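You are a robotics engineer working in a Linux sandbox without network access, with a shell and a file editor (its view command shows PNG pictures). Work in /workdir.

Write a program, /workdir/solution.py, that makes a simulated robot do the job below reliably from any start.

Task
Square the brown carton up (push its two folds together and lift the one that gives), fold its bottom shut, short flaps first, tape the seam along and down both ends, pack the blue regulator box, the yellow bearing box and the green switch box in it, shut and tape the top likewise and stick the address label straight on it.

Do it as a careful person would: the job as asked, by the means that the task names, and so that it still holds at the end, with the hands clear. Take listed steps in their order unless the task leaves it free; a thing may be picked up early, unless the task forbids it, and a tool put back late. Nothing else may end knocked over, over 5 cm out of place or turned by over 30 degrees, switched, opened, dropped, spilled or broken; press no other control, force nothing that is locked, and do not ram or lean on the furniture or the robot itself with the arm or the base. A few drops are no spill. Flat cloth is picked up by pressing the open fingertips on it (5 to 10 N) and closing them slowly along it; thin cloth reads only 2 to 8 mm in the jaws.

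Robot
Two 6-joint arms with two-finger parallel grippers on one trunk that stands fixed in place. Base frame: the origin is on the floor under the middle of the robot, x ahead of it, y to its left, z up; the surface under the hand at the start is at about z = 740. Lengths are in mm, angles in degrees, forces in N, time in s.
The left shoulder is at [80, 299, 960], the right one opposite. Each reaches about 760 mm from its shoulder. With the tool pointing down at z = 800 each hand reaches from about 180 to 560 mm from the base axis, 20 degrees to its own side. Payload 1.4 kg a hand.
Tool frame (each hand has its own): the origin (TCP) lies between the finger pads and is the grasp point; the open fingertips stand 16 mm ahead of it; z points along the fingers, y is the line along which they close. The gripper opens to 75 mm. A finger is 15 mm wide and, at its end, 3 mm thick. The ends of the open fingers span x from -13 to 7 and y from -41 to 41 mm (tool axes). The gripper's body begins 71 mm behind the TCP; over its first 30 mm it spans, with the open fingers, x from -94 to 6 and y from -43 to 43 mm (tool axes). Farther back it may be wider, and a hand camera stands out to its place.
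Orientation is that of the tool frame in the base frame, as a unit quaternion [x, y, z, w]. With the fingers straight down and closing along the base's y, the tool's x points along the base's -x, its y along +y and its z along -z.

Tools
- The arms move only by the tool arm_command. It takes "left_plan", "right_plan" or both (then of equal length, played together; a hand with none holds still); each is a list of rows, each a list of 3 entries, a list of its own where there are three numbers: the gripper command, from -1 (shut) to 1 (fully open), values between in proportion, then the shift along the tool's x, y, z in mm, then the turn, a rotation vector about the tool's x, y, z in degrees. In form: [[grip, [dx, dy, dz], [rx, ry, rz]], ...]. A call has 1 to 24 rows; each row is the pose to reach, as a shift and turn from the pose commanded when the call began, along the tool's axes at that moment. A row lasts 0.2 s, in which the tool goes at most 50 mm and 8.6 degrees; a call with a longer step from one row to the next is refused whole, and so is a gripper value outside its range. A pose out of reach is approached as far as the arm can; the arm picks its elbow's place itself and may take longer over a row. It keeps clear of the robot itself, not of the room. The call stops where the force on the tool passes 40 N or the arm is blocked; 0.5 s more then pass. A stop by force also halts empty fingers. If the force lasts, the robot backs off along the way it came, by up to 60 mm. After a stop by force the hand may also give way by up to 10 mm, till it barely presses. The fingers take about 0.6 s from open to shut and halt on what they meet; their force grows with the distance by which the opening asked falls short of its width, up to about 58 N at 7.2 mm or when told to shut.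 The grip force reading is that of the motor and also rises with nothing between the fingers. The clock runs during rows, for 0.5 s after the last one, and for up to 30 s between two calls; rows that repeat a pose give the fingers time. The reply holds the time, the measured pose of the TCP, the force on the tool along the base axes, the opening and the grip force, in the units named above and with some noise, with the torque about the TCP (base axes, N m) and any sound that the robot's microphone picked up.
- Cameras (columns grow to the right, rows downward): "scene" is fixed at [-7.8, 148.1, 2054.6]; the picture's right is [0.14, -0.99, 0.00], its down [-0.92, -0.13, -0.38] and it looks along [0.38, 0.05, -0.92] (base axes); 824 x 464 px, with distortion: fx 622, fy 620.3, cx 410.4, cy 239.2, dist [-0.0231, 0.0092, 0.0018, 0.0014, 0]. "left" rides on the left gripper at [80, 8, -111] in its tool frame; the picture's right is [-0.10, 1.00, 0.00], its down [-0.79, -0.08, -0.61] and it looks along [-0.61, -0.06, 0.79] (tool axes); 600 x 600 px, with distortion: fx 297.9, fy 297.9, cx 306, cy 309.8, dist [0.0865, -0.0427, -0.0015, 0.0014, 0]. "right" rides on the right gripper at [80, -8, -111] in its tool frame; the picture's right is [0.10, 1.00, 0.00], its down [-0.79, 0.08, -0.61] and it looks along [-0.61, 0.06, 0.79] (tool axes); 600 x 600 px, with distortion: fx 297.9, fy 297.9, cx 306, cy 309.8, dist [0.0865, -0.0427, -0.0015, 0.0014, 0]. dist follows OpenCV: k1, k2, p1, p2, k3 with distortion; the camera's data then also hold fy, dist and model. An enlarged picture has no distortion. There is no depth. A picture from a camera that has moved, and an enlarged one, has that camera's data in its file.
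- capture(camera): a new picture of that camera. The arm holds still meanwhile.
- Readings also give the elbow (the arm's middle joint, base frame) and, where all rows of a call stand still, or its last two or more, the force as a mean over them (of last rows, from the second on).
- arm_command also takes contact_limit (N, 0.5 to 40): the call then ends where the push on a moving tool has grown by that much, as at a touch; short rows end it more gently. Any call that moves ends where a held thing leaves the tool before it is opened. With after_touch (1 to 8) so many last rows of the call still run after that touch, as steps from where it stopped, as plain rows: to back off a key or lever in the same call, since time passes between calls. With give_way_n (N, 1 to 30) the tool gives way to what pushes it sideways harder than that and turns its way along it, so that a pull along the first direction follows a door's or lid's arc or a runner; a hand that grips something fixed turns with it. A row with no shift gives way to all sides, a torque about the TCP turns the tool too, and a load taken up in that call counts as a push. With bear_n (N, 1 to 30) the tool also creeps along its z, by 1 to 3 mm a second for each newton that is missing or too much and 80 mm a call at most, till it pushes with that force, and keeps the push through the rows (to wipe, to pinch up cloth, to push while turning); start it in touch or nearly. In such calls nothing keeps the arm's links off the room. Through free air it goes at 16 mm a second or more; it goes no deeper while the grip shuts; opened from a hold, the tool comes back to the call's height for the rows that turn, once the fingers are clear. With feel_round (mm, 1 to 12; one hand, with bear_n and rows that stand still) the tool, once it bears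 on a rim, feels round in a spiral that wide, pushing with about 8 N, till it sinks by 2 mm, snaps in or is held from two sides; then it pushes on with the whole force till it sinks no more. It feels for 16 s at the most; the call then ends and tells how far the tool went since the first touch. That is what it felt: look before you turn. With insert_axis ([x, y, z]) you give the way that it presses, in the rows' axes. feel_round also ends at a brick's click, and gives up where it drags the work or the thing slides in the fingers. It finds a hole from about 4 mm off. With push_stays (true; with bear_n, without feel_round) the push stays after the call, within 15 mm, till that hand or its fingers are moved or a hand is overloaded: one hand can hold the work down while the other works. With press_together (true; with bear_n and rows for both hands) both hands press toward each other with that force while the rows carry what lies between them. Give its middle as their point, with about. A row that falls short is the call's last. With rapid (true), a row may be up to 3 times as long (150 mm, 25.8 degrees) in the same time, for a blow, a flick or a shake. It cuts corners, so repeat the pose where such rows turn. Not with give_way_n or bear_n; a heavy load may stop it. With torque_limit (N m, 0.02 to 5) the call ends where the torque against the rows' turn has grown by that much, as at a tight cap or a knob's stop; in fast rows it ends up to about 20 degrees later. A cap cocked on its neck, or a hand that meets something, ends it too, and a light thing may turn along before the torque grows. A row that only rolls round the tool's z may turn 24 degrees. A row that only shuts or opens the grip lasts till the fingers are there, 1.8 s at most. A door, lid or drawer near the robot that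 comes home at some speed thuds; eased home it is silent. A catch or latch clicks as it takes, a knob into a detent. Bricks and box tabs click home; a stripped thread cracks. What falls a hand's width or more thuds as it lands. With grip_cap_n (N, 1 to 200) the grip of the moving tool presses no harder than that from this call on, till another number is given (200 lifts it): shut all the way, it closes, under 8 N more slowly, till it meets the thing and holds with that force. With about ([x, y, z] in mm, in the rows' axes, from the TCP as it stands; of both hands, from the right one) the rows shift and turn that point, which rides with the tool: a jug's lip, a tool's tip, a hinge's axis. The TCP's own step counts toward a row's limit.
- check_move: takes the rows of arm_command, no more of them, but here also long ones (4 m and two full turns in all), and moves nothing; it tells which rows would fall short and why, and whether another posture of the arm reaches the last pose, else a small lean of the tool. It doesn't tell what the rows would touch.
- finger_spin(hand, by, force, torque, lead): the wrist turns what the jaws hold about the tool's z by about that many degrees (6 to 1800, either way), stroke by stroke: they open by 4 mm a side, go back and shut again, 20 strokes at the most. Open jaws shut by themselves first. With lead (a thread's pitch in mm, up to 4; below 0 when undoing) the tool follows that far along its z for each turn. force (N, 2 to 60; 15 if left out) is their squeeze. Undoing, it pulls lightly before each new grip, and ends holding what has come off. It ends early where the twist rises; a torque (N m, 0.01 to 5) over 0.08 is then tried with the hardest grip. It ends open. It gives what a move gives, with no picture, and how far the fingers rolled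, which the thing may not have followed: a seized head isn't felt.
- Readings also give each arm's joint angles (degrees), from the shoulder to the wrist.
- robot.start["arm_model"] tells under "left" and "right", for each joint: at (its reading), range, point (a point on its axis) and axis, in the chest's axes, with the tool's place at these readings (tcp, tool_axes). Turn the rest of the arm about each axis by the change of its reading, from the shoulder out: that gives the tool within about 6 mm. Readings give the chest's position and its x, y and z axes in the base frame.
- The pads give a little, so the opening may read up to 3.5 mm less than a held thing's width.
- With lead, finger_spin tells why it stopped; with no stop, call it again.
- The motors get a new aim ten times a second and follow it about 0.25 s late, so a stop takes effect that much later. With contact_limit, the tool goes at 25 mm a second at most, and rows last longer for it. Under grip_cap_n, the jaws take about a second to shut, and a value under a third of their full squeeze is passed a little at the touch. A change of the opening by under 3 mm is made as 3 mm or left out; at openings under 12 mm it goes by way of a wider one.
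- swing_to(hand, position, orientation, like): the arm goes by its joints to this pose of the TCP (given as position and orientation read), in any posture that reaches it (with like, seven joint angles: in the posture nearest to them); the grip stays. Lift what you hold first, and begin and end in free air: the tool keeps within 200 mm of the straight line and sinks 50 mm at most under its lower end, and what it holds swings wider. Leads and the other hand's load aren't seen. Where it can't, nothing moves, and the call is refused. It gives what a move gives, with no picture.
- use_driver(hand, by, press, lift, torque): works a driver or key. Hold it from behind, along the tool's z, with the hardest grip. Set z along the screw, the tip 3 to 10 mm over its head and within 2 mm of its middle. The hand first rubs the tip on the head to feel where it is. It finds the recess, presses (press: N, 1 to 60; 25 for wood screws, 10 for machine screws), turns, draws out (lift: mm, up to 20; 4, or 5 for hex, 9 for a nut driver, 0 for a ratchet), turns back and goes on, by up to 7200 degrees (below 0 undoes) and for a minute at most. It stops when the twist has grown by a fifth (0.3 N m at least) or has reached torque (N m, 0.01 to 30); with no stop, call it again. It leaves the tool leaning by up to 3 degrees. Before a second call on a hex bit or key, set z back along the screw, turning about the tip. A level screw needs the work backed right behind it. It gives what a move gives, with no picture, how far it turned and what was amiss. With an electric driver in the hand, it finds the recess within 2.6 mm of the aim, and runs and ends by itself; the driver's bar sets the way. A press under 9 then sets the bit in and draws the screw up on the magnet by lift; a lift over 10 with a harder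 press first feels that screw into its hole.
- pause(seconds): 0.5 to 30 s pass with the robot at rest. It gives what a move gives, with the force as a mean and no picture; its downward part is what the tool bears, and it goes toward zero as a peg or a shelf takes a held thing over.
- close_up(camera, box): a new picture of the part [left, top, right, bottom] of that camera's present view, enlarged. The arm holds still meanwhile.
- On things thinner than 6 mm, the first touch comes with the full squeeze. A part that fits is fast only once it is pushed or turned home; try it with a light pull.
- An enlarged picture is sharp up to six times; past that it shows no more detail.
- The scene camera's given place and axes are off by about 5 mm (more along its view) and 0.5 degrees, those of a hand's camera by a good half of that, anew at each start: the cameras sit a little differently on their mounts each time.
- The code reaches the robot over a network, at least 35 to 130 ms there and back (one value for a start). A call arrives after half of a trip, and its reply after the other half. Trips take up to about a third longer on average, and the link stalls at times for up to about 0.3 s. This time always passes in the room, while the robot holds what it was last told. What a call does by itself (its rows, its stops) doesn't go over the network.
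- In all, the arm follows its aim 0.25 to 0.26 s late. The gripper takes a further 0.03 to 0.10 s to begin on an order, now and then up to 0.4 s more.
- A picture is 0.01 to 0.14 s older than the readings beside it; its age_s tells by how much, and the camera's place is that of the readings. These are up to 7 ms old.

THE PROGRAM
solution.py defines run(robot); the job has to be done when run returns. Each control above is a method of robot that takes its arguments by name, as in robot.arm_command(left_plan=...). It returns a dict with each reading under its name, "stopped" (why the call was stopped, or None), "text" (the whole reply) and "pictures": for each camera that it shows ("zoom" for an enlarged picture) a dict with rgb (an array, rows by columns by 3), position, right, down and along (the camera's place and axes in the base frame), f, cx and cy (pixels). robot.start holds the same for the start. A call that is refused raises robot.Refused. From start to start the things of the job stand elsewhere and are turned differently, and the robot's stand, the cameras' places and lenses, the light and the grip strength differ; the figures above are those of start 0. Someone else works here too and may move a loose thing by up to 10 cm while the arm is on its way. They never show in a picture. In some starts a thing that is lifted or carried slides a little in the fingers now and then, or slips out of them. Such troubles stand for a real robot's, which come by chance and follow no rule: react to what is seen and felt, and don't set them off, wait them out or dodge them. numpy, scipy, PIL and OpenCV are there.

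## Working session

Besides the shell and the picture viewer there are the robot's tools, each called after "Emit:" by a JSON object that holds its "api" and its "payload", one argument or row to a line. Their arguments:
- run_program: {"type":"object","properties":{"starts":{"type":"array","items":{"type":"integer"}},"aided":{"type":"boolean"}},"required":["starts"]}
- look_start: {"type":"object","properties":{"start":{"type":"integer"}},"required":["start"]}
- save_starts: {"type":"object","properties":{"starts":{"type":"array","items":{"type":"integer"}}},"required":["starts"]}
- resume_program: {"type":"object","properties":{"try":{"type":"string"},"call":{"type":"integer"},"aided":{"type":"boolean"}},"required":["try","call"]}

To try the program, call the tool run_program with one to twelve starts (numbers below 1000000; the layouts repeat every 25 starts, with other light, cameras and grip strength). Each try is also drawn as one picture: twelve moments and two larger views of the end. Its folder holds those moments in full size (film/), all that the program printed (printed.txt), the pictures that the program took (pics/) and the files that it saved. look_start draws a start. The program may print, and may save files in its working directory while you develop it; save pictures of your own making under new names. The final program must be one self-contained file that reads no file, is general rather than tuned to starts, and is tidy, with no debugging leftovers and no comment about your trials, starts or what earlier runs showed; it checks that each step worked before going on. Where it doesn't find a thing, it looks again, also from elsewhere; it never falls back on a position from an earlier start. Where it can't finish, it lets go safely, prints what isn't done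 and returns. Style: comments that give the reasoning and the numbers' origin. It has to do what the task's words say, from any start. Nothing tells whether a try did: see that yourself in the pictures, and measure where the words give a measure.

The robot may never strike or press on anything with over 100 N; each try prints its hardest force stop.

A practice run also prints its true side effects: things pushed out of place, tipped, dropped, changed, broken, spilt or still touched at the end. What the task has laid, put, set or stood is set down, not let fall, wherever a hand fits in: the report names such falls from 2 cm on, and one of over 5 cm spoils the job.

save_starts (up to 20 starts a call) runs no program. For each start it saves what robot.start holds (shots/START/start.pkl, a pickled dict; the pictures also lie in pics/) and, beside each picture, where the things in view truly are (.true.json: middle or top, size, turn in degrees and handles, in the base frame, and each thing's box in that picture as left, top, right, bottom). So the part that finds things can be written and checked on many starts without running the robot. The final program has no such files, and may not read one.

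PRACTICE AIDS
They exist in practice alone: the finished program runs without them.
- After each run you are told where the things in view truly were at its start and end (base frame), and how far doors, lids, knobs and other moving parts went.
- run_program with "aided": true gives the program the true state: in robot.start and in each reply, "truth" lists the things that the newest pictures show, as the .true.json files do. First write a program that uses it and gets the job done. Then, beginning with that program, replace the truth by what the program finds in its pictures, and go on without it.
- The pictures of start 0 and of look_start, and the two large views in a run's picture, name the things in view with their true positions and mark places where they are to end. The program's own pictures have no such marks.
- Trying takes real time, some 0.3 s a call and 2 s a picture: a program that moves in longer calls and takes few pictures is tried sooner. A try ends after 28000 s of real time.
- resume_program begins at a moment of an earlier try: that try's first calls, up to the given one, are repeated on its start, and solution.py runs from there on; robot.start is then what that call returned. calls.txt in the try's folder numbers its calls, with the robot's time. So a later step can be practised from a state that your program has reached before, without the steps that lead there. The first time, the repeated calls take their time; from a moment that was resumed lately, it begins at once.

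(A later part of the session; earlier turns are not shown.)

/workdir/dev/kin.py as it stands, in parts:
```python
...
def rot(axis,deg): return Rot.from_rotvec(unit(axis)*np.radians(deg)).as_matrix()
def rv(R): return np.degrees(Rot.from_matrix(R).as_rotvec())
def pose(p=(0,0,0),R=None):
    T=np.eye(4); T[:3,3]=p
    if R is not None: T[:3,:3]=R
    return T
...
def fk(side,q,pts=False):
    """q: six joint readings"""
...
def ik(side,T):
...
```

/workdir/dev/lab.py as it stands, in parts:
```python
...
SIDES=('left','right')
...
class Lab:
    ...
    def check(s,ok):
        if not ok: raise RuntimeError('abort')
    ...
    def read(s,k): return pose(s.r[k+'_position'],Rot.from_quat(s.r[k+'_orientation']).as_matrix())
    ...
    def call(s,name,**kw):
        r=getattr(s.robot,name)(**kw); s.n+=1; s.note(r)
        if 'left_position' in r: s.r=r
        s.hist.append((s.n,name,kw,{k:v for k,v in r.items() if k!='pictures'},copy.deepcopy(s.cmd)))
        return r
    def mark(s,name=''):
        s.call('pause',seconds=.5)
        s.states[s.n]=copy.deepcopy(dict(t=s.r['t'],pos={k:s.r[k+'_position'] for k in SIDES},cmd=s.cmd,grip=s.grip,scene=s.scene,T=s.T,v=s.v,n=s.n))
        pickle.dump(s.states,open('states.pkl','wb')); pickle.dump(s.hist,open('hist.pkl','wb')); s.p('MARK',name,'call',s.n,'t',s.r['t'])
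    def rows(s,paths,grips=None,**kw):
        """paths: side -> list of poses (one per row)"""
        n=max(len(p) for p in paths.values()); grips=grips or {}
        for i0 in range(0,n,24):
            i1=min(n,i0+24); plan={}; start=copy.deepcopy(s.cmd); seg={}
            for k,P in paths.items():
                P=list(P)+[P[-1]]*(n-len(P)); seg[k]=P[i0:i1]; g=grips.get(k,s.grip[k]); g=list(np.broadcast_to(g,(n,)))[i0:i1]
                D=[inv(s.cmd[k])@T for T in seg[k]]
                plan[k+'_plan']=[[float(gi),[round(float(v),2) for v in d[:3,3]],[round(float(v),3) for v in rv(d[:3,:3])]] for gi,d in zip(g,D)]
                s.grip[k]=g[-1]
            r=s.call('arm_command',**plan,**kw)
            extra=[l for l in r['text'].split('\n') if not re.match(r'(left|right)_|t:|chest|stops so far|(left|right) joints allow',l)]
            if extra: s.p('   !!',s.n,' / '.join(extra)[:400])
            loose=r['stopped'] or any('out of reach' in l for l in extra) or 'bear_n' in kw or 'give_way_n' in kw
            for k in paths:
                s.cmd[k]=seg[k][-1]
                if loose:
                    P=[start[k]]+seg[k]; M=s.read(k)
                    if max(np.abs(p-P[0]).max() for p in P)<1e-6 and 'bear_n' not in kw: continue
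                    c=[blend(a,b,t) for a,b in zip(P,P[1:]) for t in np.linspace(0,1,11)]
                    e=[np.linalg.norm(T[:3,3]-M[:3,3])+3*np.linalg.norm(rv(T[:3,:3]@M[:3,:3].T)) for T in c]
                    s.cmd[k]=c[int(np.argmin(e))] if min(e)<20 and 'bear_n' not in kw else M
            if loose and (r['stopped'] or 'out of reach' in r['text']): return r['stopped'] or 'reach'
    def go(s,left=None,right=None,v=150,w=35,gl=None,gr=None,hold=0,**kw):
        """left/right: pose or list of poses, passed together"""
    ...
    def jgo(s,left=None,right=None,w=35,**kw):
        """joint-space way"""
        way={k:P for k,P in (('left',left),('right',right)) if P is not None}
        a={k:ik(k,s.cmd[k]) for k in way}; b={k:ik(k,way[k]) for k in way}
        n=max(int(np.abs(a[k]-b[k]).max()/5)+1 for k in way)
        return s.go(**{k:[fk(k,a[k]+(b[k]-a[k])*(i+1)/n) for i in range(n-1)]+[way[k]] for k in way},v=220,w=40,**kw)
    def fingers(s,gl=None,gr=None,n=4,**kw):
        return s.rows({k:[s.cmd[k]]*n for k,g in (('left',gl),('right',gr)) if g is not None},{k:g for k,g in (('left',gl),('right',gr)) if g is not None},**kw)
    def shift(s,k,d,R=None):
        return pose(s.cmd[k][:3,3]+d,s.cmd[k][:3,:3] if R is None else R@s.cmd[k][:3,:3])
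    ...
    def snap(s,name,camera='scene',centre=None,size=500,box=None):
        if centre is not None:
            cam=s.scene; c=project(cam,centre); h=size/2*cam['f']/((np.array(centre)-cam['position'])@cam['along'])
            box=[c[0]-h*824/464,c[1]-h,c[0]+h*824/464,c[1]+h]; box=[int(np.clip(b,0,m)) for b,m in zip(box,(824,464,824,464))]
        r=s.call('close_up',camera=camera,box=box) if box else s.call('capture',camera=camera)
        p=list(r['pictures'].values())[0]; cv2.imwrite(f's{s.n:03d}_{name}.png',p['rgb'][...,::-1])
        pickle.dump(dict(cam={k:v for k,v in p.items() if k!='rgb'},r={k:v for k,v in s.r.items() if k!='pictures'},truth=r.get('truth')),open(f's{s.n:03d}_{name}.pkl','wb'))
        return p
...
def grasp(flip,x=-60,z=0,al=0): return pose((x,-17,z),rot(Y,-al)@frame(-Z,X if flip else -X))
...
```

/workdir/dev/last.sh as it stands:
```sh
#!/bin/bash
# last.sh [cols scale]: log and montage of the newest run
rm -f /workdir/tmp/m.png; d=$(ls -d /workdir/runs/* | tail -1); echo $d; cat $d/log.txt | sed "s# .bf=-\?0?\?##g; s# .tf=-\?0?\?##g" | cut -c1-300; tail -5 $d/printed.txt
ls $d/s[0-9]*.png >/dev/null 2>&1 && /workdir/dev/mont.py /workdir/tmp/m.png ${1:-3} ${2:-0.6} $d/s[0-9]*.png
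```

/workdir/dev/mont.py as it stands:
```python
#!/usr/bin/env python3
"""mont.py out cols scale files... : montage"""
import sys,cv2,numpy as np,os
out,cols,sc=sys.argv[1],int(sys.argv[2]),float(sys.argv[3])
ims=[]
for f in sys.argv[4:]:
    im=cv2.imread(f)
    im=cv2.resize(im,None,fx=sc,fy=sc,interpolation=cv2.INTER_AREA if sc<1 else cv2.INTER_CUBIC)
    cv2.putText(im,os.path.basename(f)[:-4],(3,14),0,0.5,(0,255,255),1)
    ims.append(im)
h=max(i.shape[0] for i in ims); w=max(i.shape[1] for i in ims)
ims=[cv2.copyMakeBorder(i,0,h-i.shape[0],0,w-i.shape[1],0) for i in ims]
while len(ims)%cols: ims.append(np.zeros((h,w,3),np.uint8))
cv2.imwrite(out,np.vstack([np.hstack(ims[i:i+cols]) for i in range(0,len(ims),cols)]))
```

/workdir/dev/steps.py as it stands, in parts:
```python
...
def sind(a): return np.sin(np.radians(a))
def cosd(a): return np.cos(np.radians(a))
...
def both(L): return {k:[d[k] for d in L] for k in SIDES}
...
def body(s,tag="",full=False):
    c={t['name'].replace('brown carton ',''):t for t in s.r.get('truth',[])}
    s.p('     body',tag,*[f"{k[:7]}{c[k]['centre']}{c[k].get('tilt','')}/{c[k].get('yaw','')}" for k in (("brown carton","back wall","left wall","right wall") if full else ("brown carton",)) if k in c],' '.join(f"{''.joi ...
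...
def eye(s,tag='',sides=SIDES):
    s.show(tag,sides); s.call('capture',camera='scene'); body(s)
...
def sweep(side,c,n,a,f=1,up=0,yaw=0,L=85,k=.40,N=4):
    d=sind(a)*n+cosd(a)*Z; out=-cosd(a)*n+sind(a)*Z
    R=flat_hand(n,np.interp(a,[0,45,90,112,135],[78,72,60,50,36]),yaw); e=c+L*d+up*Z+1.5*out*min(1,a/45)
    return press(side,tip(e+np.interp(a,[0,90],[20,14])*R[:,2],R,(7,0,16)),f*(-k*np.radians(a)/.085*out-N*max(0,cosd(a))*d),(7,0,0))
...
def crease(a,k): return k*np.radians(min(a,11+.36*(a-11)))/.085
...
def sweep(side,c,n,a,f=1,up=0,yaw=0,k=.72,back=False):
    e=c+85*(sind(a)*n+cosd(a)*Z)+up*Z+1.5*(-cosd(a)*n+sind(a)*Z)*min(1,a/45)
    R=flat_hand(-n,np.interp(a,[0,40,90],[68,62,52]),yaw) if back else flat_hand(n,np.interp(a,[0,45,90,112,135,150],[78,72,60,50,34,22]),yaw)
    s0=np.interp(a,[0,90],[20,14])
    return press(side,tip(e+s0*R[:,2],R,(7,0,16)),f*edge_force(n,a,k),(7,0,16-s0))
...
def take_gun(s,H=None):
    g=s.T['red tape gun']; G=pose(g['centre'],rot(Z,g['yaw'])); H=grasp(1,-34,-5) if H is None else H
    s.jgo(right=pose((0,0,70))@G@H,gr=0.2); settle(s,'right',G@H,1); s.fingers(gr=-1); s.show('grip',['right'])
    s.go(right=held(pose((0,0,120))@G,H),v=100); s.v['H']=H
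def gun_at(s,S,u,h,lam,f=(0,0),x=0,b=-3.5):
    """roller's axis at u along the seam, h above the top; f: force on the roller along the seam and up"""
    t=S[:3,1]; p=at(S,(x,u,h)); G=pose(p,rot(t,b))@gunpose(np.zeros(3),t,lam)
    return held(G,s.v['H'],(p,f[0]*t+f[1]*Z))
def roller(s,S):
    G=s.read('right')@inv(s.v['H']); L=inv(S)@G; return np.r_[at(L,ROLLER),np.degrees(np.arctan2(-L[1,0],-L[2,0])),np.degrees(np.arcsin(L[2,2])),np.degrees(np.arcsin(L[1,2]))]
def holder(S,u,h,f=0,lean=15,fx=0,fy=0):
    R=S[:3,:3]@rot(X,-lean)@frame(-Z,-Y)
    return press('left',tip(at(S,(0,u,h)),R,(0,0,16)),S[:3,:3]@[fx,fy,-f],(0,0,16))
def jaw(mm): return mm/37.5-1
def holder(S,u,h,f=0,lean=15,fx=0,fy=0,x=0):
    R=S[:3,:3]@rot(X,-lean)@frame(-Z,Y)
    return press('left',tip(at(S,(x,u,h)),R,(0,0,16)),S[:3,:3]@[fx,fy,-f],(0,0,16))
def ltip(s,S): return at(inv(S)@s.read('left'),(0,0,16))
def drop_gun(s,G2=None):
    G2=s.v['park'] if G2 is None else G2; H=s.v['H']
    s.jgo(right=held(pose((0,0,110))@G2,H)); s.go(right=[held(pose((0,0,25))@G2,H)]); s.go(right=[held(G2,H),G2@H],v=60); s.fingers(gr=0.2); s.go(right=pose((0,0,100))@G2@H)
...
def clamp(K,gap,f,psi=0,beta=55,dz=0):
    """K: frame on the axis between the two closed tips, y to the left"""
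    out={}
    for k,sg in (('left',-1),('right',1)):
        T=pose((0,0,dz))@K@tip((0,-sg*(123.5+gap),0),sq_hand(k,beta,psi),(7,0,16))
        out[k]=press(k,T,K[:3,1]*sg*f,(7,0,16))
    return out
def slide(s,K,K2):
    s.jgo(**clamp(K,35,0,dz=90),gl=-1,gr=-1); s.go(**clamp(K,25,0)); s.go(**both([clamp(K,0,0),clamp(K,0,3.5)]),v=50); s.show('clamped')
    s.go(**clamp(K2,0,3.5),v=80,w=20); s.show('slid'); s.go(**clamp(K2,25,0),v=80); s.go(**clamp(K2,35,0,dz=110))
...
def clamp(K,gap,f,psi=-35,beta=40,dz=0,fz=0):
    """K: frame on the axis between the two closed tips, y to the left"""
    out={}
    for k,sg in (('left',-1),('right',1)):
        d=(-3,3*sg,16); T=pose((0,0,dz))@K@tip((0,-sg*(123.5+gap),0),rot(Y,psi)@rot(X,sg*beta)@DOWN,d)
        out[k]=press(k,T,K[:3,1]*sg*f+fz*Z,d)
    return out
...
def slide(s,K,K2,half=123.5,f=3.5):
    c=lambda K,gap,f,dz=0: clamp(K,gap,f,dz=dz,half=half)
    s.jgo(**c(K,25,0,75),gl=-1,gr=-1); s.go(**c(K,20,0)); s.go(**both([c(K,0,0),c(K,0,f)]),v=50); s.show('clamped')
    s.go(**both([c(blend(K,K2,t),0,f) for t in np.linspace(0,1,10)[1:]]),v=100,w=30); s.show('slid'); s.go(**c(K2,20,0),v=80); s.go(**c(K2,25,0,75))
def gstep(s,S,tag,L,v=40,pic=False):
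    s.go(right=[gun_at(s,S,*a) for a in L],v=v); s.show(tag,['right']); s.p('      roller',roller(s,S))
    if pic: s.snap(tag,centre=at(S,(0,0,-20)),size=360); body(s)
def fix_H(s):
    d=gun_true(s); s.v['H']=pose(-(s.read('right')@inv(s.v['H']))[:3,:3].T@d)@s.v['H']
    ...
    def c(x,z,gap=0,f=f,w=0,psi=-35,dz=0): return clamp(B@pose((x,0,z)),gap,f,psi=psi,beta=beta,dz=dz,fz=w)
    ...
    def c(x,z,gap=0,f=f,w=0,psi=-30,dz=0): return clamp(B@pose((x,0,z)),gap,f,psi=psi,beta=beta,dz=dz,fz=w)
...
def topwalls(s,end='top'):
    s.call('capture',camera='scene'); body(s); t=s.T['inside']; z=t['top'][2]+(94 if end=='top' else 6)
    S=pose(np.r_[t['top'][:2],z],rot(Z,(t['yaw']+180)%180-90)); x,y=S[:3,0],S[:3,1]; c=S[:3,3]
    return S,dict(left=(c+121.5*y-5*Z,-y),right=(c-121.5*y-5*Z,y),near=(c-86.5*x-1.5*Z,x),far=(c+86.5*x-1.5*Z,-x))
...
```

```bash
cd /workdir; dev/last.sh 4 0.5 | sed 's/ .bf=[0-9?-]*//g' | cut -c1-190 | tail -70
```

```text
342 down: l p[367.2  97.8 784.3] e[ 1.2 -2.2  6.9] r[-0.3 -0.5  0.1] F[ 0.  -0.7  2.2] o56.7
    blue regulator box [361.0, 97.0, 766.0] 90.0 3
     body  brown c[311.0, 100.0, 792.0]90/90.0 btf=1 rtf=1 bw=90 lw=90 rw=90
    yellow bearing box [358.0, 490.0, 755.0] -133.0 0
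grasp 90 (0, 0, 0)
351 grip: l p[358.9 490.  762.1] e[0.9 0.  2.1] r[ 0.1 -0.1 -0.1] F[1.3 0.  0.9] o52.1
    yellow bearing box [354.0, 489.0, 795.0] -133.0 1
     body  brown c[311.0, 100.0, 792.0]90/90.0 btf=1 rtf=1 bw=90 rw=90
    yellow bearing box [358.0, 96.0, 962.0] -180.0 4
357 over: l p[360.4 101.2 969.8] e[-2.6  1.2 -2.2] r[0.1 0.  0.3] F[-1.9  1.4  0.5] o52.1
359 down: l p[364.7  98.5 812.9] e[ 1.7 -1.5  4.5] r[-0.2 -0.3  0.1] F[ 3.3 -4.4  2.5] o52.1
    yellow bearing box [361.0, 94.0, 801.0] 180.0 3
     body  brown c[311.0, 100.0, 792.0]90/90.0 btf=1 rtf=1 bw=90 lw=90 rw=90
    green switch box [677.0, 339.0, 757.0] 87.0 0
367 on: l p[703.1 338.  775.2] e[ 6.7 -2.2 12.6] r[ 0.1 -1.8 -0.5] F[-7.3 -1.   1. ] o24.2
368 dragged: l p[590.6 332.  774.1] e[20.9 -0.2 17.9] r[ 0.5 -5.3 -0.2] F[ 5.1 -0.2  0.2] o24.2
    green switch box [564.0, 334.0, 757.0] 87.0 0
grasp 180 (0, 0, 0)
373 grip: l p[564.4 334.4 762.3] e[0.4 0.4 2.3] r[-0.1 -0.2  0.1] F[-1.5  0.1  1. ] o40.0
    green switch box [560.0, 334.0, 792.0] 87.0 1
     body  brown c[311.0, 100.0, 792.0]90/90.0 btf=1 rtf=1 bw=90 lw=90 rw=90
    green switch box [560.0, 334.0, 792.0] 87.0 1
379 over: l p[431.2 101.3 971.6] e[-1.8  1.3 -0.4] r[-0.3  0.3  0.3] F[-5.1  3.2 -3.1] o40.0
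   !! 381 the left forearm leant on something, up to 5 N
381 down: l p[443.9  92.8 782.2] e[10.9 -7.2 17.2] r[-1.7 -2.5  0.2] F[ 1.  -1.2  3. ] o40.0
   !! 382 the left forearm leant on something, up to 9 N
   !! 383 the left forearm leant on something, up to 5 N
    green switch box [431.0, 93.0, 763.0] 91.0 3
     body  brown c[313.0, 98.0, 792.0]90/90.0 btf=2 rtf=1 bw=90 lw=90 rw=90
MARK packed call 388 t 600.4
     body  brown c[313.0, 98.0, 792.0]90/90.0 btf=2 rtf=1 bw=90 rw=90
392 45: l p[422.1 160.7 906.4] e[10.7 -2.8 22.6] r[-2.2 -5.  -1.5] F[-3.2 -0.3  5.5] o0.0 | r p[424.1  42.1 916.7] e[17.7 14.6 47.6] r[ 6.  -7.9  1.1] F[ 0.7 -0.5  5.3] o0.0
     body  brown c[314.0, 98.0, 792.0]90/90.0 btf=2 ltf=43 rtf=40 bw=90 lw=90 rw=90
       [101.   48.2 -26.8] [111.9  45.7  28.7]
394 90: l p[418.9 129.3 843.4] e[ 11.3 -14.1  19.7] r[-4.4 -4.3 -2. ] F[-2.3 -4.2  3.2] o0.0 | r p[423.4  69.6 848.8] e[20.8 23.6 39.3] r[ 6.5 -7.3  1.8] F[-3.2  1.9  4.7] o0.0
     body  brown c[311.0, 98.0, 792.0]90/89.0 btf=2 ltf=93 rtf=88 bw=90 lw=90 rw=90
       [106.5  89.4 -20.3] [107.7  86.4  25.1]
396 120: l p[409.3 154.7 786.3] e[  5.9 -13.8   9. ] r[-3.5 -1.9 -1.3] F[-1.8 -1.7  1.1] o0.0 | r p[409.5  43.  792.3] e[11.3 28.7 32.3] r[ 6.9 -3.7  2.3] F[-1.9  2.4  5.8] o0.0
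     body  brown c[301.0, 105.0, 792.0]90/87.0 btf=1 ltf=137 rtf=132 bw=90 lw=90 rw=90
       [ 99.3 127.8 -10.5] [ 95.5 124.9  10.5]
   !! 398 the left forearm leant on something, up to 4 N
398 140: l p[412.5 176.2 770.7] e[ 10.7 -21.2  12.4] r[-5.2 -2.6 -1.3] F[-3.8 -3.3  2.6] o0.0 | r p[408.1  27.3 777.8] e[ 9.9 44.7 34.5] r[ 8.9 -3.5  2.5] F[-4.5  4.3  7.8] o0.0
     body  brown c[302.0, 106.0, 792.0]90/86.0 btf=1 ltf=152 rtf=150 bw=90 lw=90 rw=90
       [ 96.  145.7 -13.5] [ 93.6 140.4   8.7]
400 rest: l p[419.5 144.4 939.9] e[-1.1 -0.7 -7.4] r[ 0.6  0.4 -0.2] F[ 0.3 -2.4 -1.4] o0.0 | r p[423.1  54.2 945.7] e[ 2.5  1.3 -1.6] r[ 0.1 -0.5  0.5] F[ 2.9  2.5 -1. ] o0.0
     body  brown c[302.0, 105.0, 792.0]90/86.0 btf=1 ltf=82 rtf=80 bw=90 lw=90 rw=90
MARK short call 403 t 622.9
     body  brown c[302.0, 105.0, 792.0]90/86.0 btf=1 ltf=82 rtf=80 bw=90 lw=90 rw=90
   margin left -1 [258.4 146.1 834.9] [ 43.1 -21.5 176.1 -28.8  98.5   1.9]
   !! 408 left hand out of reach, approached as far as the arm can: row 9 (row 9: the arm would meet the robot's body; short by 11.0 mm and 2.0 degrees)
408 on: l p[303.7 103.1 927.6] e[-2.5  0.2  2.9] r[-0.   0.3 -0.5] F[ 3.4 -2.6  2.2] o0.0
     body  brown c[302.0, 105.0, 792.0]90/86.0 btf=1 ftf=-2 ltf=82 rtf=80 bw=90 lw=90 rw=90
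   !! 410 left hand out of reach, approached as far as the arm can: row 1 (row 1: the arm would meet the robot's body; short by 9.0 mm and 2.0 degrees)
410 40: l p[303.7 103.  927.6] e[-2.5  0.1  2.9] r[-0.   0.3 -0.5] F[ 2.6 -2.2  3. ] o0.0
     body  brown c[302.0, 105.0, 792.0]90/86.0 btf=1 ftf=-2 ltf=82 rtf=80 bw=90 lw=90 rw=90
   !! 412 stopped in row 17 (left hand): the arm was blocked (hand on something outside); the commanded pose is now the measured one
412 90: l p[417.5  74.  923. ] e[0. 0. 0.] r[0. 0. 0.] F[-3.1  1.4  2.1] o0.0
     body  brown c[384.0, 79.0, 792.0]90/86.0 btf=1 ftf=3 ltf=82 rtf=80 bw=90 lw=90 rw=90
     body  brown c[352.0, 99.0, 792.0]90/78.0 btf=1 ftf=3 ltf=82 rtf=80 bw=90 lw=90 rw=90
   !! 419 stopped in row 20 (left hand): the arm was blocked (hand on something outside); the commanded pose is now the measured one
419 on: l p[535.7  61.8 978.1] e[0. 0. 0.] r[0. 0. 0.] F[-7.4  1.8  4.2] o0.0
     body  brown c[373.0, 99.0, 792.0]90/73.0 btf=1 ftf=18 ltf=83 rtf=82 bw=90 lw=90 rw=90
   !! 421 stopped in row 24 (left hand): the arm was blocked (hand on something outside); the commanded pose is now the measured one
421 40: l p[523.   63.8 978.7] e[-12.7   2.    0.6] r[-0.5 -1.2 -0.4] F[-1.6  1.6  3.1] o0.0
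     body  brown c[380.0, 98.0, 792.0]90/72.0 btf=1 ftf=13 ltf=82 rtf=80 bw=90 lw=90 rw=90
   !! 424 stopped in row 2 (left hand): the arm was blocked (hand on something outside); the commanded pose is now the measured one
424 90: l p[472.7  86.4 901.6] e[0. 0. 0.] r[0. 0. 0.] F[ 0.9 -0.5  1. ] o0.0
     body  brown c[380.0, 98.0, 792.0]90/72.0 btf=1 ftf=6 ltf=82 rtf=80 bw=90 lw=90 rw=90
     body  brown c[378.0, 98.0, 792.0]90/73.0 btf=1 ftf=4 ltf=82 rtf=80 lw=90 rw=90
MARK long call 430 t 668.5
```

View /workdir/tmp/m.png

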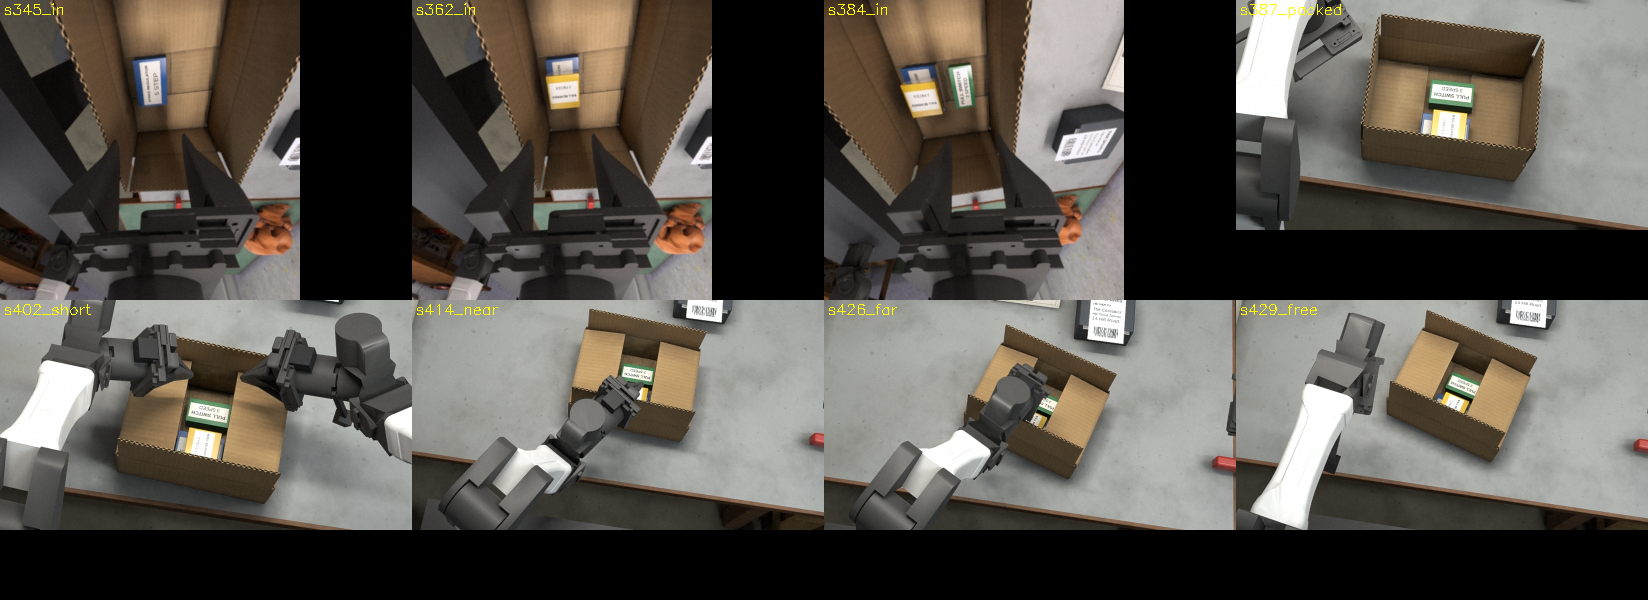

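```bash
cd /workdir
python3 - <<'E'
t=open('/workdir/dev/lab.py').read()
t=t.replace("""        return s.go(**{k:[fk(k,a[k]+(b[k]-a[k])*(i+1)/n) for i in range(n-1)]+[way[k]] for k in way},v=220,w=40,**kw)
""","""        r=s.go(**{k:[fk(k,a[k]+(b[k]-a[k])*(i+1)/n) for i in range(n-1)]+[way[k]] for k in way},v=220,w=40,**kw)
        for k in way:
            if s.v.pop('adrift'+k,0): s.call('swing_to',hand=k,position=way[k][:3,3].tolist(),orientation=Rot.from_matrix(way[k][:3,:3]).as_quat().tolist(),like=s.r[k+'_joint angles']); s.cmd[k]=way[k]
        return r
""")
t=t.replace("""                if loose:
                    P=""","""                if loose:
                    s.v['adrift'+k]=1
                    P=""")
open('/workdir/dev/lab.py','w').write(t)
E
cat >> dev/steps.py <<'E'
def fold_long(s,end='top',who=(('near','right',15),('far','left',-30))):
    for name,k,yaw in who:
        S,W=topwalls(s,end); back=name=='far'
        N=lambda a,f=1,up=0: sweep(k,*W[name],a,f,up,yaw,1.15,back)
        s.jgo(**{k:N(0,0,45),'g'+k[0]:-1}); s.go(**{k:[N(0,0,15)]}); s.go(**{k:[N(0,0,-5),N(0)]},v=40); eye(s,'on',(k,))
        for aa in ((5,10,15,20,30,40),(50,60,70,80,90)):
            s.go(**{k:[N(a) for a in aa]},v=50); eye(s,f'{aa[-1]}',(k,))
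        s.snap(name,centre=S[:3,3],size=450)
        s.go(**{k:[N(a,0,10) for a in (80,60,40)]+[N(30,0,50)]}); s.jgo(**{k:HOME[k]})
HOME={'left':pose((330,320,1010),FWD),'right':pose((330,-320,1010),FWD)}
E
cat > solution.py <<'E'
import sys; sys.path.insert(0,'/workdir/dev')
from steps import *
def run(robot):
    s=Lab(robot); S,W=topwalls(s)
    def sp(a,f=1,up=0): return {k:sweep(k,W[k][0]+20*X,W[k][1],a,f,up,(6 if k=='left' else -6)) for k in SIDES}
    for T in (2,5,10):
        s.go(**both([sp(80,0,3),sp(90),sp(105),sp(120),sp(135)]),v=60); s.call('pause',seconds=T); eye(s,f'held{T}')
        s.go(**both([sp(a,0,3) for a in np.linspace(135,70,4)]),v=100); eye(s,'rest')
    s.go(**sp(60,0,70)); D=pose((0,0,-30)); s.go(**clamp(S@D,40,0,dz=150))
    slide(s,S@D,pose((440,-30,S[2,3]),rot(Z,10))@D); s.go(**clamp(pose((440,-30,S[2,3]),rot(Z,10))@D,40,0,dz=150)); s.jgo(**HOME); s.mark('slid')
    fold_long(s); s.snap('free',centre=S[:3,3],size=450); body(s); s.mark('long')
E
```

```text
(no output)
```

Emit:
{"api": "resume_program", "payload": {
  "try": "061_start0",
  "call": 403,
  "aided": true
}}

```text
start 0: the program ran to its end; ended at 729 s after 55 calls; force stops 0; side effects: none; picture: runs/062_start0/film.png
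truly, at the start (base frame, mm): blue regulator box middle [582.0, 418.0, 760.0], turned 102.0 degrees; brown carton inside top [410.0, 175.0, 828.0], turned -90.0 degrees; yellow bearing box middle [358.0, 490.0, 755.0], turned -133.0 degrees; green switch box middle [677.0, 339.0, 757.0], turned 87.0 degrees; address label middle [690.0, -60.0, 815.0], turned -90.0 degrees; brown carton back bottom flap middle [361.0, 5.0, 752.0], turned to 0.0 degrees (shut 90.0, open 0.0); brown carton back wall middle [455.0, 5.0, 752.0], turned to 178.0 degrees (shut 90.0, open 0.0); brown carton left bottom flap middle [365.0, 210.0, 749.0], turned to 0.0 degrees (shut 90.0, open 0.0); brown carton front bottom flap middle [361.0, 175.0, 742.0], turned to 0.0 degrees (shut 90.0, open 0.0); brown carton left wall middle [455.0, 210.0, 749.0], turned to 2.0 degrees (shut 90.0, open 0.0); brown carton back top flap middle [549.0, 5.0, 752.0], turned to 0.0 degrees (shut 90.0, open 0.0); red tape gun middle [499.0, -246.0, 769.0], turned 10.0 degrees; brown carton left top flap middle [545.0, 210.0, 749.0], turned to 0.0 degrees (shut 90.0, open 0.0); brown carton front top flap middle [549.0, 175.0, 742.0], turned to 0.0 degrees (shut 90.0, open 0.0)
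truly, at the end (base frame, mm): brown carton middle [349.0, -64.0, 792.0], turned 100.0 degrees; blue regulator box middle [398.0, -56.0, 765.0], turned 101.0 degrees; yellow bearing box middle [399.0, -57.0, 800.0], turned -169.0 degrees; green switch box middle [466.0, -47.0, 762.0], turned 101.0 degrees; address label middle [690.0, -60.0, 815.0], turned -90.0 degrees; brown carton left top flap middle [449.0, -126.0, 840.0], turned to 89.1 degrees (shut 90.0, open 0.0); brown carton front top flap middle [348.0, -64.0, 886.0], turned to -1.5 degrees (shut 90.0, open 0.0); brown carton left wall middle [457.0, -168.0, 792.0], turned to 89.7 degrees (shut 90.0, open 0.0); red tape gun middle [428.0, -461.0, 769.0], turned -92.0 degrees; brown carton right wall middle [412.0, 72.0, 792.0], turned to 89.7 degrees (shut 90.0, open 0.0); brown carton left bottom flap middle [449.0, -126.0, 745.0], turned to 89.7 degrees (shut 90.0, open 0.0); brown carton right top flap middle [420.0, 29.0, 839.0], turned to 90.4 degrees (shut 90.0, open 0.0); brown carton back top flap middle [515.0, -33.0, 886.0], turned to 6.2 degrees (shut 90.0, open 0.0); brown carton front bottom flap middle [392.0, -56.0, 742.0], turned to 90.0 degrees (shut 90.0, open 0.0); brown carton back wall middle [520.0, -32.0, 792.0], turned to 90.3 degrees (shut 90.0, open 0.0); brown carton right bottom flap middle [420.0, 29.0, 745.0], turned to 89.7 degrees (shut 90.0, open 0.0)
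truly, parts that move: brown carton back bottom flap turns from 90 (shut) to 0 (open) degrees: 0 at the start, 0 to 90 on the way, 90 at the end; brown carton back wall turns from 90 (shut) to 0 (open) degrees: 178 at the start, 90.3 to 178 on the way, 90.3 at the end; brown carton left bottom flap turns from 90 (shut) to 0 (open) degrees: 0 at the start, 0 to 89.9 on the way, 89.7 at the end; brown carton front bottom flap turns from 90 (shut) to 0 (open) degrees: 0 at the start, 0 to 90.1 on the way, 90 at the end; brown carton left wall turns from 90 (shut) to 0 (open) degrees: 2 at the start, 2 to 89.7 on the way, 89.7 at the end; brown carton back top flap turns from 90 (shut) to 0 (open) degrees: 0 at the start, -0.5 to 6.7 on the way, 6.2 at the end; brown carton left top flap turns from 90 (shut) to 0 (open) degrees: 0 at the start, 0 to 152.4 on the way, 89.1 at the end; brown carton front top flap turns from 90 (shut) to 0 (open) degrees: 0 at the start, -1.5 to 2.1 on the way, -1.5 at the end
```

```bash
cd /workdir; dev/last.sh 4 0.5 | sed 's/ .bf=[0-9?-]*//g' | cut -c1-190 | tail -70
```

```text
/workdir/runs/062_start0
resumed from /workdir/runs/061_start0/states.pkl 403
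     body  brown c[302.0, 105.0, 792.0]90/86.0 btf=1 ltf=82 rtf=80 bw=90 lw=90 rw=90
406 held2: l p[408.  176.5 774.2] e[  8.8 -12.3  11. ] r[-3.1 -2.5 -1.2] F[-3.1 -1.2  4.1] o0.0 | r p[396.7  33.2 783. ] e[17.7 43.4 37.8] r[ 9.  -5.1  2.5] F[-2.9  3.7  8.8] o0.0
     body  brown c[302.0, 106.0, 792.0]90/86.0 btf=1 ltf=149 rtf=149 bw=90 lw=90 rw=90
408 rest: l p[408.9 138.6 870.2] e[-3.1 -0.1 -6.9] r[ 0.5  1.1 -0. ] F[-0.5 -1.3 -1.8] o0.0 | r p[407.   58.9 870.8] e[ 0.5 -0.3 -6.3] r[-0.7  0.3 -0.2] F[ 3.2  3.5 -2.4] o0.0
     body  brown c[302.0, 106.0, 792.0]90/86.0 btf=1 ltf=87 rtf=88 bw=90 lw=90 rw=90
411 held5: l p[408.  177.2 775. ] e[  8.8 -11.6  11.8] r[-2.8 -2.1 -1.1] F[-3.3 -1.4  4.4] o0.0 | r p[397.   32.9 783.4] e[18.  43.1 38.2] r[ 9.  -5.2  2.4] F[-2.1  3.6  9.3] o0.0
     body  brown c[302.0, 106.0, 792.0]90/86.0 btf=1 ltf=149 rtf=150 bw=90 lw=90 rw=90
413 rest: l p[409.4 137.3 871.1] e[-2.6 -1.4 -6. ] r[0.7 1.1 0.1] F[ 1.6  0.8 -3.3] o0.0 | r p[407.3  59.5 871.6] e[ 0.8  0.3 -5.5] r[-0.8  0.4  0.1] F[ 3.   3.  -1.8] o0.0
     body  brown c[302.0, 106.0, 792.0]90/86.0 btf=1 ltf=89 rtf=91 bw=90 lw=90 rw=90
416 held10: l p[406.9 177.  775.1] e[  7.7 -11.8  11.9] r[-2.9 -2.2 -0.9] F[-3.2 -1.1  4. ] o0.0 | r p[396.3  32.4 783.7] e[17.3 42.6 38.5] r[ 8.9 -4.8  2.3] F[-3.7  2.5  8.7] o0.0
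     body  brown c[302.0, 105.0, 792.0]90/86.0 btf=1 ltf=149 rtf=149 bw=90 lw=90 rw=90
418 rest: l p[407.9 136.4 870.4] e[-4.1 -2.3 -6.7] r[0.5 1.1 0.1] F[-0.2 -1.8 -2. ] o0.0 | r p[406.9  59.  869.7] e[ 0.4 -0.2 -7.4] r[-0.7  0.3 -0.1] F[ 3.4  2.2 -2.2] o0.0
     body  brown c[302.0, 105.0, 792.0]90/86.0 btf=1 ltf=90 rtf=91 bw=90 lw=90 rw=90
424 clamped: l p[387.8 229.1 822.2] e[ 4.5 10.7 -2.6] r[ 2.4 -0.3  1.4] F[1.1 1.9 1.1] o0.0 | r p[373.2 -24.3 830.2] e[ -1.1 -10.1  -4.6] r[-1.9  0.7 -0.7] F[-3.4 -4.4  1.2] o0.0
425 slid: l p[406.1  99.3 822. ] e[ -7.6  16.9 -11.6] r[3.5 1.9 1.2] F[-1.4  4.3  0.5] o0.0 | r p[ 449.1 -156.1  824.8] e[ 2.7 -9.  -0.2] r[-1.8 -0.7 -1.4] F[-5.8 -2.2  1.9] o0.0
MARK slid call 430 t 681.2
     body  brown c[348.0, -43.0, 792.0]90/98.0 btf=1 ltf=89 rtf=91 bw=90 lw=90 rw=90
   !! 434 right hand out of reach, approached as far as the arm can: row 4 (row 4: the arm would meet the robot's body; short by 5.0 mm and 1.0 degrees)
434 on: r p[307.4 104.6 929.6] e[ 0.4 -0.5 -0.2] r[ 0.  -0.   0.1] F[-0.4  0.2  1.5] o0.0
     body  brown c[348.0, -43.0, 792.0]90/98.0 btf=1 ltf=89 rtf=91 bw=90 lw=90 rw=90
   !! 436 right hand out of reach, approached as far as the arm can: row 1 (row 1: the arm would meet the robot's body; short by 9.0 mm and 2.0 degrees)
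436 40: r p[307.4 104.6 929.5] e[ 0.5 -0.1  0.5] r[ 0.  -0.1  0.1] F[0.6 0.1 2.2] o0.0
     body  brown c[348.0, -43.0, 792.0]90/98.0 btf=1 ltf=89 rtf=91 bw=90 lw=90 rw=90
438 90: r p[359.3  72.7 796. ] e[-2.   6.1  3.3] r[ 0.9 -1.   0.7] F[-5.  -3.4  3.5] o0.0
     body  brown c[385.0, -62.0, 792.0]90/91.0 btf=1 ftf=2 ltf=89 rtf=90 bw=90 rw=90
     body  brown c[387.0, -62.0, 792.0]90/90.0 btf=1 ftf=1 ltf=89 rtf=90 bw=90 lw=90 rw=90
   !! 447 stopped in row 22 (left hand): the arm was blocked (hand on something outside); the commanded pose is now the measured one
447 on: l p[565.9 -65.3 935.6] e[ 1.9 -2.7  0.1] r[-1.2 -1.2  0.2] F[0.1 0.1 0.7] o0.0
     body  brown c[387.0, -62.0, 792.0]90/90.0 btf=1 ftf=1 ltf=89 rtf=90 bw=90 lw=90 rw=90
   !! 449 stopped in row 24 (left hand): the arm was blocked (hand on something outside); the commanded pose is now the measured one
449 40: l p[538.9 -64.9 932.6] e[0. 0. 0.] r[0. 0. 0.] F[0.9 0.8 0.8] o0.0
     body  brown c[376.0, -61.0, 792.0]90/90.0 btf=6 ltf=89 rtf=90 bw=90 lw=90 rw=90
   !! 451 stopped in row 21 (left hand): the arm was blocked (hand on something outside); the commanded pose is now the measured one
451 90: l p[522.8 -59.9 930. ] e[0. 0. 0.] r[0. 0. 0.] F[-2.5  1.1 -0.9] o0.0
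     body  brown c[370.0, -62.0, 792.0]90/91.0 btf=7 ftf=-1 ltf=89 rtf=90 bw=90 lw=90 rw=90
     body  brown c[349.0, -64.0, 792.0]90/100.0 btf=6 ftf=-2 ltf=89 rtf=90 bw=90 lw=90 rw=90
MARK long call 458 t 729.3
```

View /workdir/tmp/m.png

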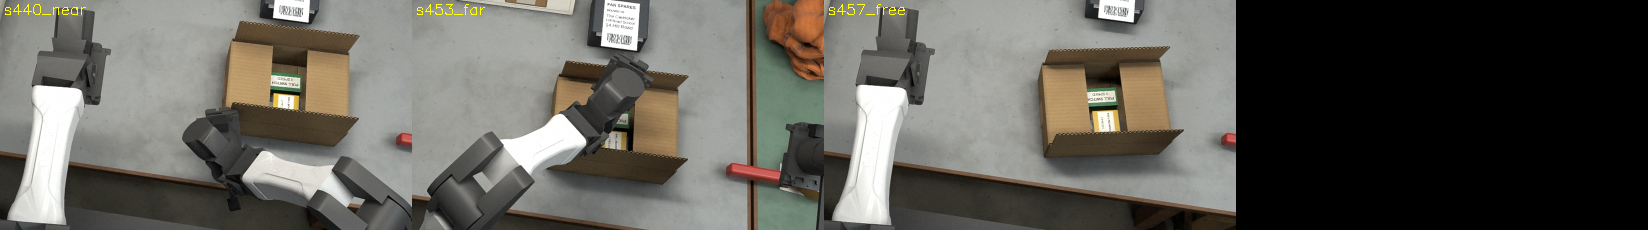

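```bash
cd /workdir
cat > dev/t_block.py <<'E'
from lab import *
rows=[]
for f in sorted(glob.glob('/workdir/runs/*/hist.pkl')):
    H=pickle.load(open(f,'rb')); prev=None
    for n,name,kw,r,cmd in H:
        if name=='arm_command':
            for k in SIDES:
                if k+'_plan' not in kw: continue
                m=re.search(r'stopped in row (\d+) \((\w+) hand\): (.*?);',r['text']); P=kw[k+'_plan']
                i=int(m.group(1))-1 if m else len(P)-1
                C=cmd[k]@pose(P[i][1],Rot.from_rotvec(np.radians(P[i][2])).as_matrix()); q=ik(k,C)
                if q is None or prev is None: continue
                M=pose(r[k+'_position'],Rot.from_quat(r[k+'_orientation']).as_matrix()); M0=pose(prev[k+'_position'],Rot.from_quat(prev[k+'_orientation']).as_matrix())
                dq=q-np.delete(r[k+'_joint angles'],2); e=np.linalg.norm(C[:3,3]-M[:3,3]); e0=np.linalg.norm(cmd[k][:3,3]-M0[:3,3])
                blk=bool(m and m.group(2)==k and 'blocked' in m.group(3))
                if blk or (e>85 and not m): print(f[14:24],n,k[0],'BLK' if blk else '   ',f'row {i+1}/{len(P)} e0 {e0:.0f} e {e:.0f} moved {np.linalg.norm(M[:3,3]-M0[:3,3]):.0f} rot {np.linalg.norm(rv(C[:3,:3]@M[:3,:3].T)):.0f}',dq)
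        if 'left_position' in r: prev=r
E
cd dev; python3 t_block.py
```

```text
018_start0 47 r     row 6/6 e0 74 e 97 moved 3 rot 19 [-0.2  4.1  2.1 10.7 -0.1  3.2]
018_start0 49 r BLK row 10/10 e0 97 e 100 moved 47 rot 23 [ 0.8  3.   2.7 12.7 -0.2  6. ]
021_start0 33 r     row 3/3 e0 79 e 95 moved 21 rot 21 [ 1.   6.   0.2  9.5 13.9  0.6]
022_start0 42 r     row 19/19 e0 2 e 165 moved 0 rot 4 [-16.3 -31.7  44.   -8.   -7.2 -16. ]
033_start0 97 l     row 10/10 e0 56 e 108 moved 49 rot 21 [-0.5  4.3  3.5 13.   0.7 -2.1]
033_start0 106 l     row 10/10 e0 69 e 122 moved 11 rot 24 [  2.    6.    4.7  11.1 -11.2   1.5]
034_start0 85 r     row 10/10 e0 67 e 88 moved 22 rot 14 [ 1.6  7.3  3.8  2.2 -4.   0.2]
036_start0 88 r     row 3/3 e0 69 e 96 moved 10 rot 17 [-5.2  4.   3.   4.8 10.1  0.5]
036_start0 97 r     row 20/20 e0 6 e 98 moved 94 rot 19 [-4.   4.6  3.2  5.6 10.9  0.9]
036_start0 104 r     row 20/20 e0 5 e 98 moved 95 rot 18 [-4.   4.5  3.4  5.4 10.6  0.6]
038_start0 129 l BLK row 18/18 e0 7 e 121 moved 19 rot 24 [-0.3  4.6  3.8 15.1 -2.5 -0.6]
038_start0 131 l BLK row 18/18 e0 3 e 93 moved 19 rot 20 [ 0.4  2.6  2.6 14.  -3.  -0.1]
045_start0 148 l     row 5/5 e0 6 e 109 moved 3 rot 7 [  6.4 -20.   -6.5  12.1   6.   17.4]
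045_start0 149 r     row 15/15 e0 5 e 172 moved 0 rot 99 [  2.9 -50.8  30.3 -25.1  50.7 -55.2]
045_start0 185 r     row 19/19 e0 0 e 107 moved 0 rot 16 [ 5.2 14.3  6.7 -6.6 13.5  1. ]
045_start0 186 r     row 23/23 e0 0 e 137 moved 0 rot 16 [  5.2  19.8  10.4 -15.7  13.5   1. ]
045_start0 189 r     row 21/21 e0 0 e 120 moved 0 rot 12 [ 2.4 10.7 11.8 -7.6  9.9  8.9]
045_start0 190 r     row 19/19 e0 0 e 110 moved 1 rot 11 [-1.4  2.1 12.7  0.1  5.1 16.1]
045_start0 191 r     row 18/18 e0 0 e 89 moved 32 rot 14 [-2.   2.5  5.1 10.4  5.  10.7]
061_start0 408 l     row 18/18 e0 3 e 112 moved 22 rot 23 [-0.   3.4  3.2 16.4  0.1 -0.1]
061_start0 412 l BLK row 17/17 e0 4 e 155 moved 118 rot 34 [ 0.1  4.3  1.3 28.1  2.8 -0.2]
061_start0 419 l BLK row 20/20 e0 23 e 179 moved 11 rot 29 [ 0.   9.   6.1 13.7 -1.1  0.8]
061_start0 421 l BLK row 24/24 e0 0 e 151 moved 13 rot 26 [ 0.7  5.2  5.7 15.   0.1  1.1]
061_start0 423 l     row 24/24 e0 13 e 100 moved 110 rot 21 [ 1.2  6.3 -0.4 14.5 -2.3 -0.5]
061_start0 424 l BLK row 2/2 e0 100 e 131 moved 17 rot 27 [ 1.5  7.1  0.4 18.8 -3.3 -0.8]
062_start0 447 l BLK row 22/22 e0 6 e 157 moved 16 rot 27 [-0.2  5.9  3.7 17.2 -0.8 -0.3]
062_start0 449 l BLK row 24/24 e0 3 e 107 moved 27 rot 20 [ 0.7  2.3  2.7 15.3 -1.3 -0.1]
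062_start0 451 l BLK row 21/21 e0 0 e 173 moved 17 rot 29 [ 1.9  8.3  3.1 17.7 -5.   3.3]
```

```bash
cd /workdir
cat >> dev/steps.py <<'E'
def edge_force(n,a,k,cap=7.5):
    a=max(a,1); t=crease(max(a,6),k); r=min(t/np.tan(np.radians(a)),np.sqrt(max(cap**2-t*t,0))) if a<90 else 0
    return t*(cosd(a)*n-sind(a)*Z)-r*(sind(a)*n+cosd(a)*Z)
def top(s,end='top'):
    s.call('capture',camera='scene'); body(s); t={t['name']:t for t in s.r['truth']}['brown carton']
    R=rot(Z,(t['yaw']+180)%180-90); c=np.array(t['centre'])
    for sg in (1,-1):
        p=c+sg*86.5*R[:,0]
        if any(np.linalg.norm((np.array(w['centre'])-p)[:2])<126 and np.linalg.norm((np.array(w['centre'])-c)[:2])>60 for w in s.r['truth'] if 'wall' in w['name']): break
    return pose(np.r_[p[:2],c[2]+52],R)
def topwalls(s,end='top'):
    S=top(s); x,y=S[:3,0],S[:3,1]; c=S[:3,3]
    return S,dict(left=(c+121.5*y-5*Z,-y),right=(c-121.5*y-5*Z,y),near=(c-86.5*x-1.5*Z,x),far=(c+86.5*x-1.5*Z,-x))
def hold_shut(s,S):
    s.jgo(left=holder(S,80,90),gl=1); s.go(left=holder(S,80,65,x=4)); s.go(left=holder(S,80,45,x=4),v=60); eye(s,'on',['left']); s.p(ltip(s,S))
    for h,f,o in ((30,4,72),(20,10,66),(8,18,60),(0,24,56)): s.go(left=holder(S,80,h,f,x=3),gl=jaw(o),v=60)
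    eye(s,'shut',['left']); s.p(ltip(s,S))
def stroke(s,S,end='top',F=6):
    step=lambda *a: gstep(s,S,*a)
    step('near',[(-160,-65,-12)],80)
    step('touch',[(-135,-65,-12),(-135,-65,-12,(-F,0))],30)
    step('up',[(-135,-25,-12,(-F,-1.5)),(-135,-5,-12,(-F*.7,-1.5)),(-135,14,-12,(-F*.5,-1.5))],40)
    for i in range(4):
        if roller(s,S)[2]>4: break
        step('more',[(-135,20+6*i,-12,(-F*.5,-1.5))],40)
    step('over',[(-112,14,-8,(-1,0)),(-105,11,-5,(0,6)),(-30,11,5,(0,6))],40)
    s.check(roller(s,S)[1]>-60)
    s.go(left=[holder(S,80,0,0),holder(S,100,50,0)],v=60)
    s.jgo(left=pose((330,420,1000),rot(Z,20)@FWD)); S=top(s,end)
    step('end',[(105,11,5,(0,6))],60)
    step('edge',[(140,11,5,(0,3))],40)
    for f in (2,5,8): step('cut',[(142,-12,5,(0,f))],40)
    step('off',[(145,40,5),(0,70,0)],80,True)
E
cat > solution.py <<'E'
import sys; sys.path.insert(0,'/workdir/dev')
from steps import *
def run(robot):
    s=Lab(robot)
    fold_long(s); s.snap('free',centre=(430,-40,840),size=450); s.mark('long'); S=top(s); s.p(S); D=pose((0,0,-30))
    s.check(min(s.T[k+' top flap']['now'] for k in ('front','back'))>36)
    s.jgo(**clamp(S@D,40,0,dz=150),gl=-1,gr=-1); slide(s,S@D,pose((425,-50,S[2,3]),rot(Z,17))@D); s.go(right=pose((400,-300,1000),FWD),left=s.shift('left',(0,30,80))); S=top(s); s.p(S)
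    hold_shut(s,S); take_gun(s,grasp(1,-34,-5,8)); S=top(s); s.jgo(right=gun_at(s,S,-175,20,-12)); fix_H(s); s.mark('ready')
    stroke(s,S); drop_gun(s); s.mark('stroke1')
E
```

```text
(no output)
```

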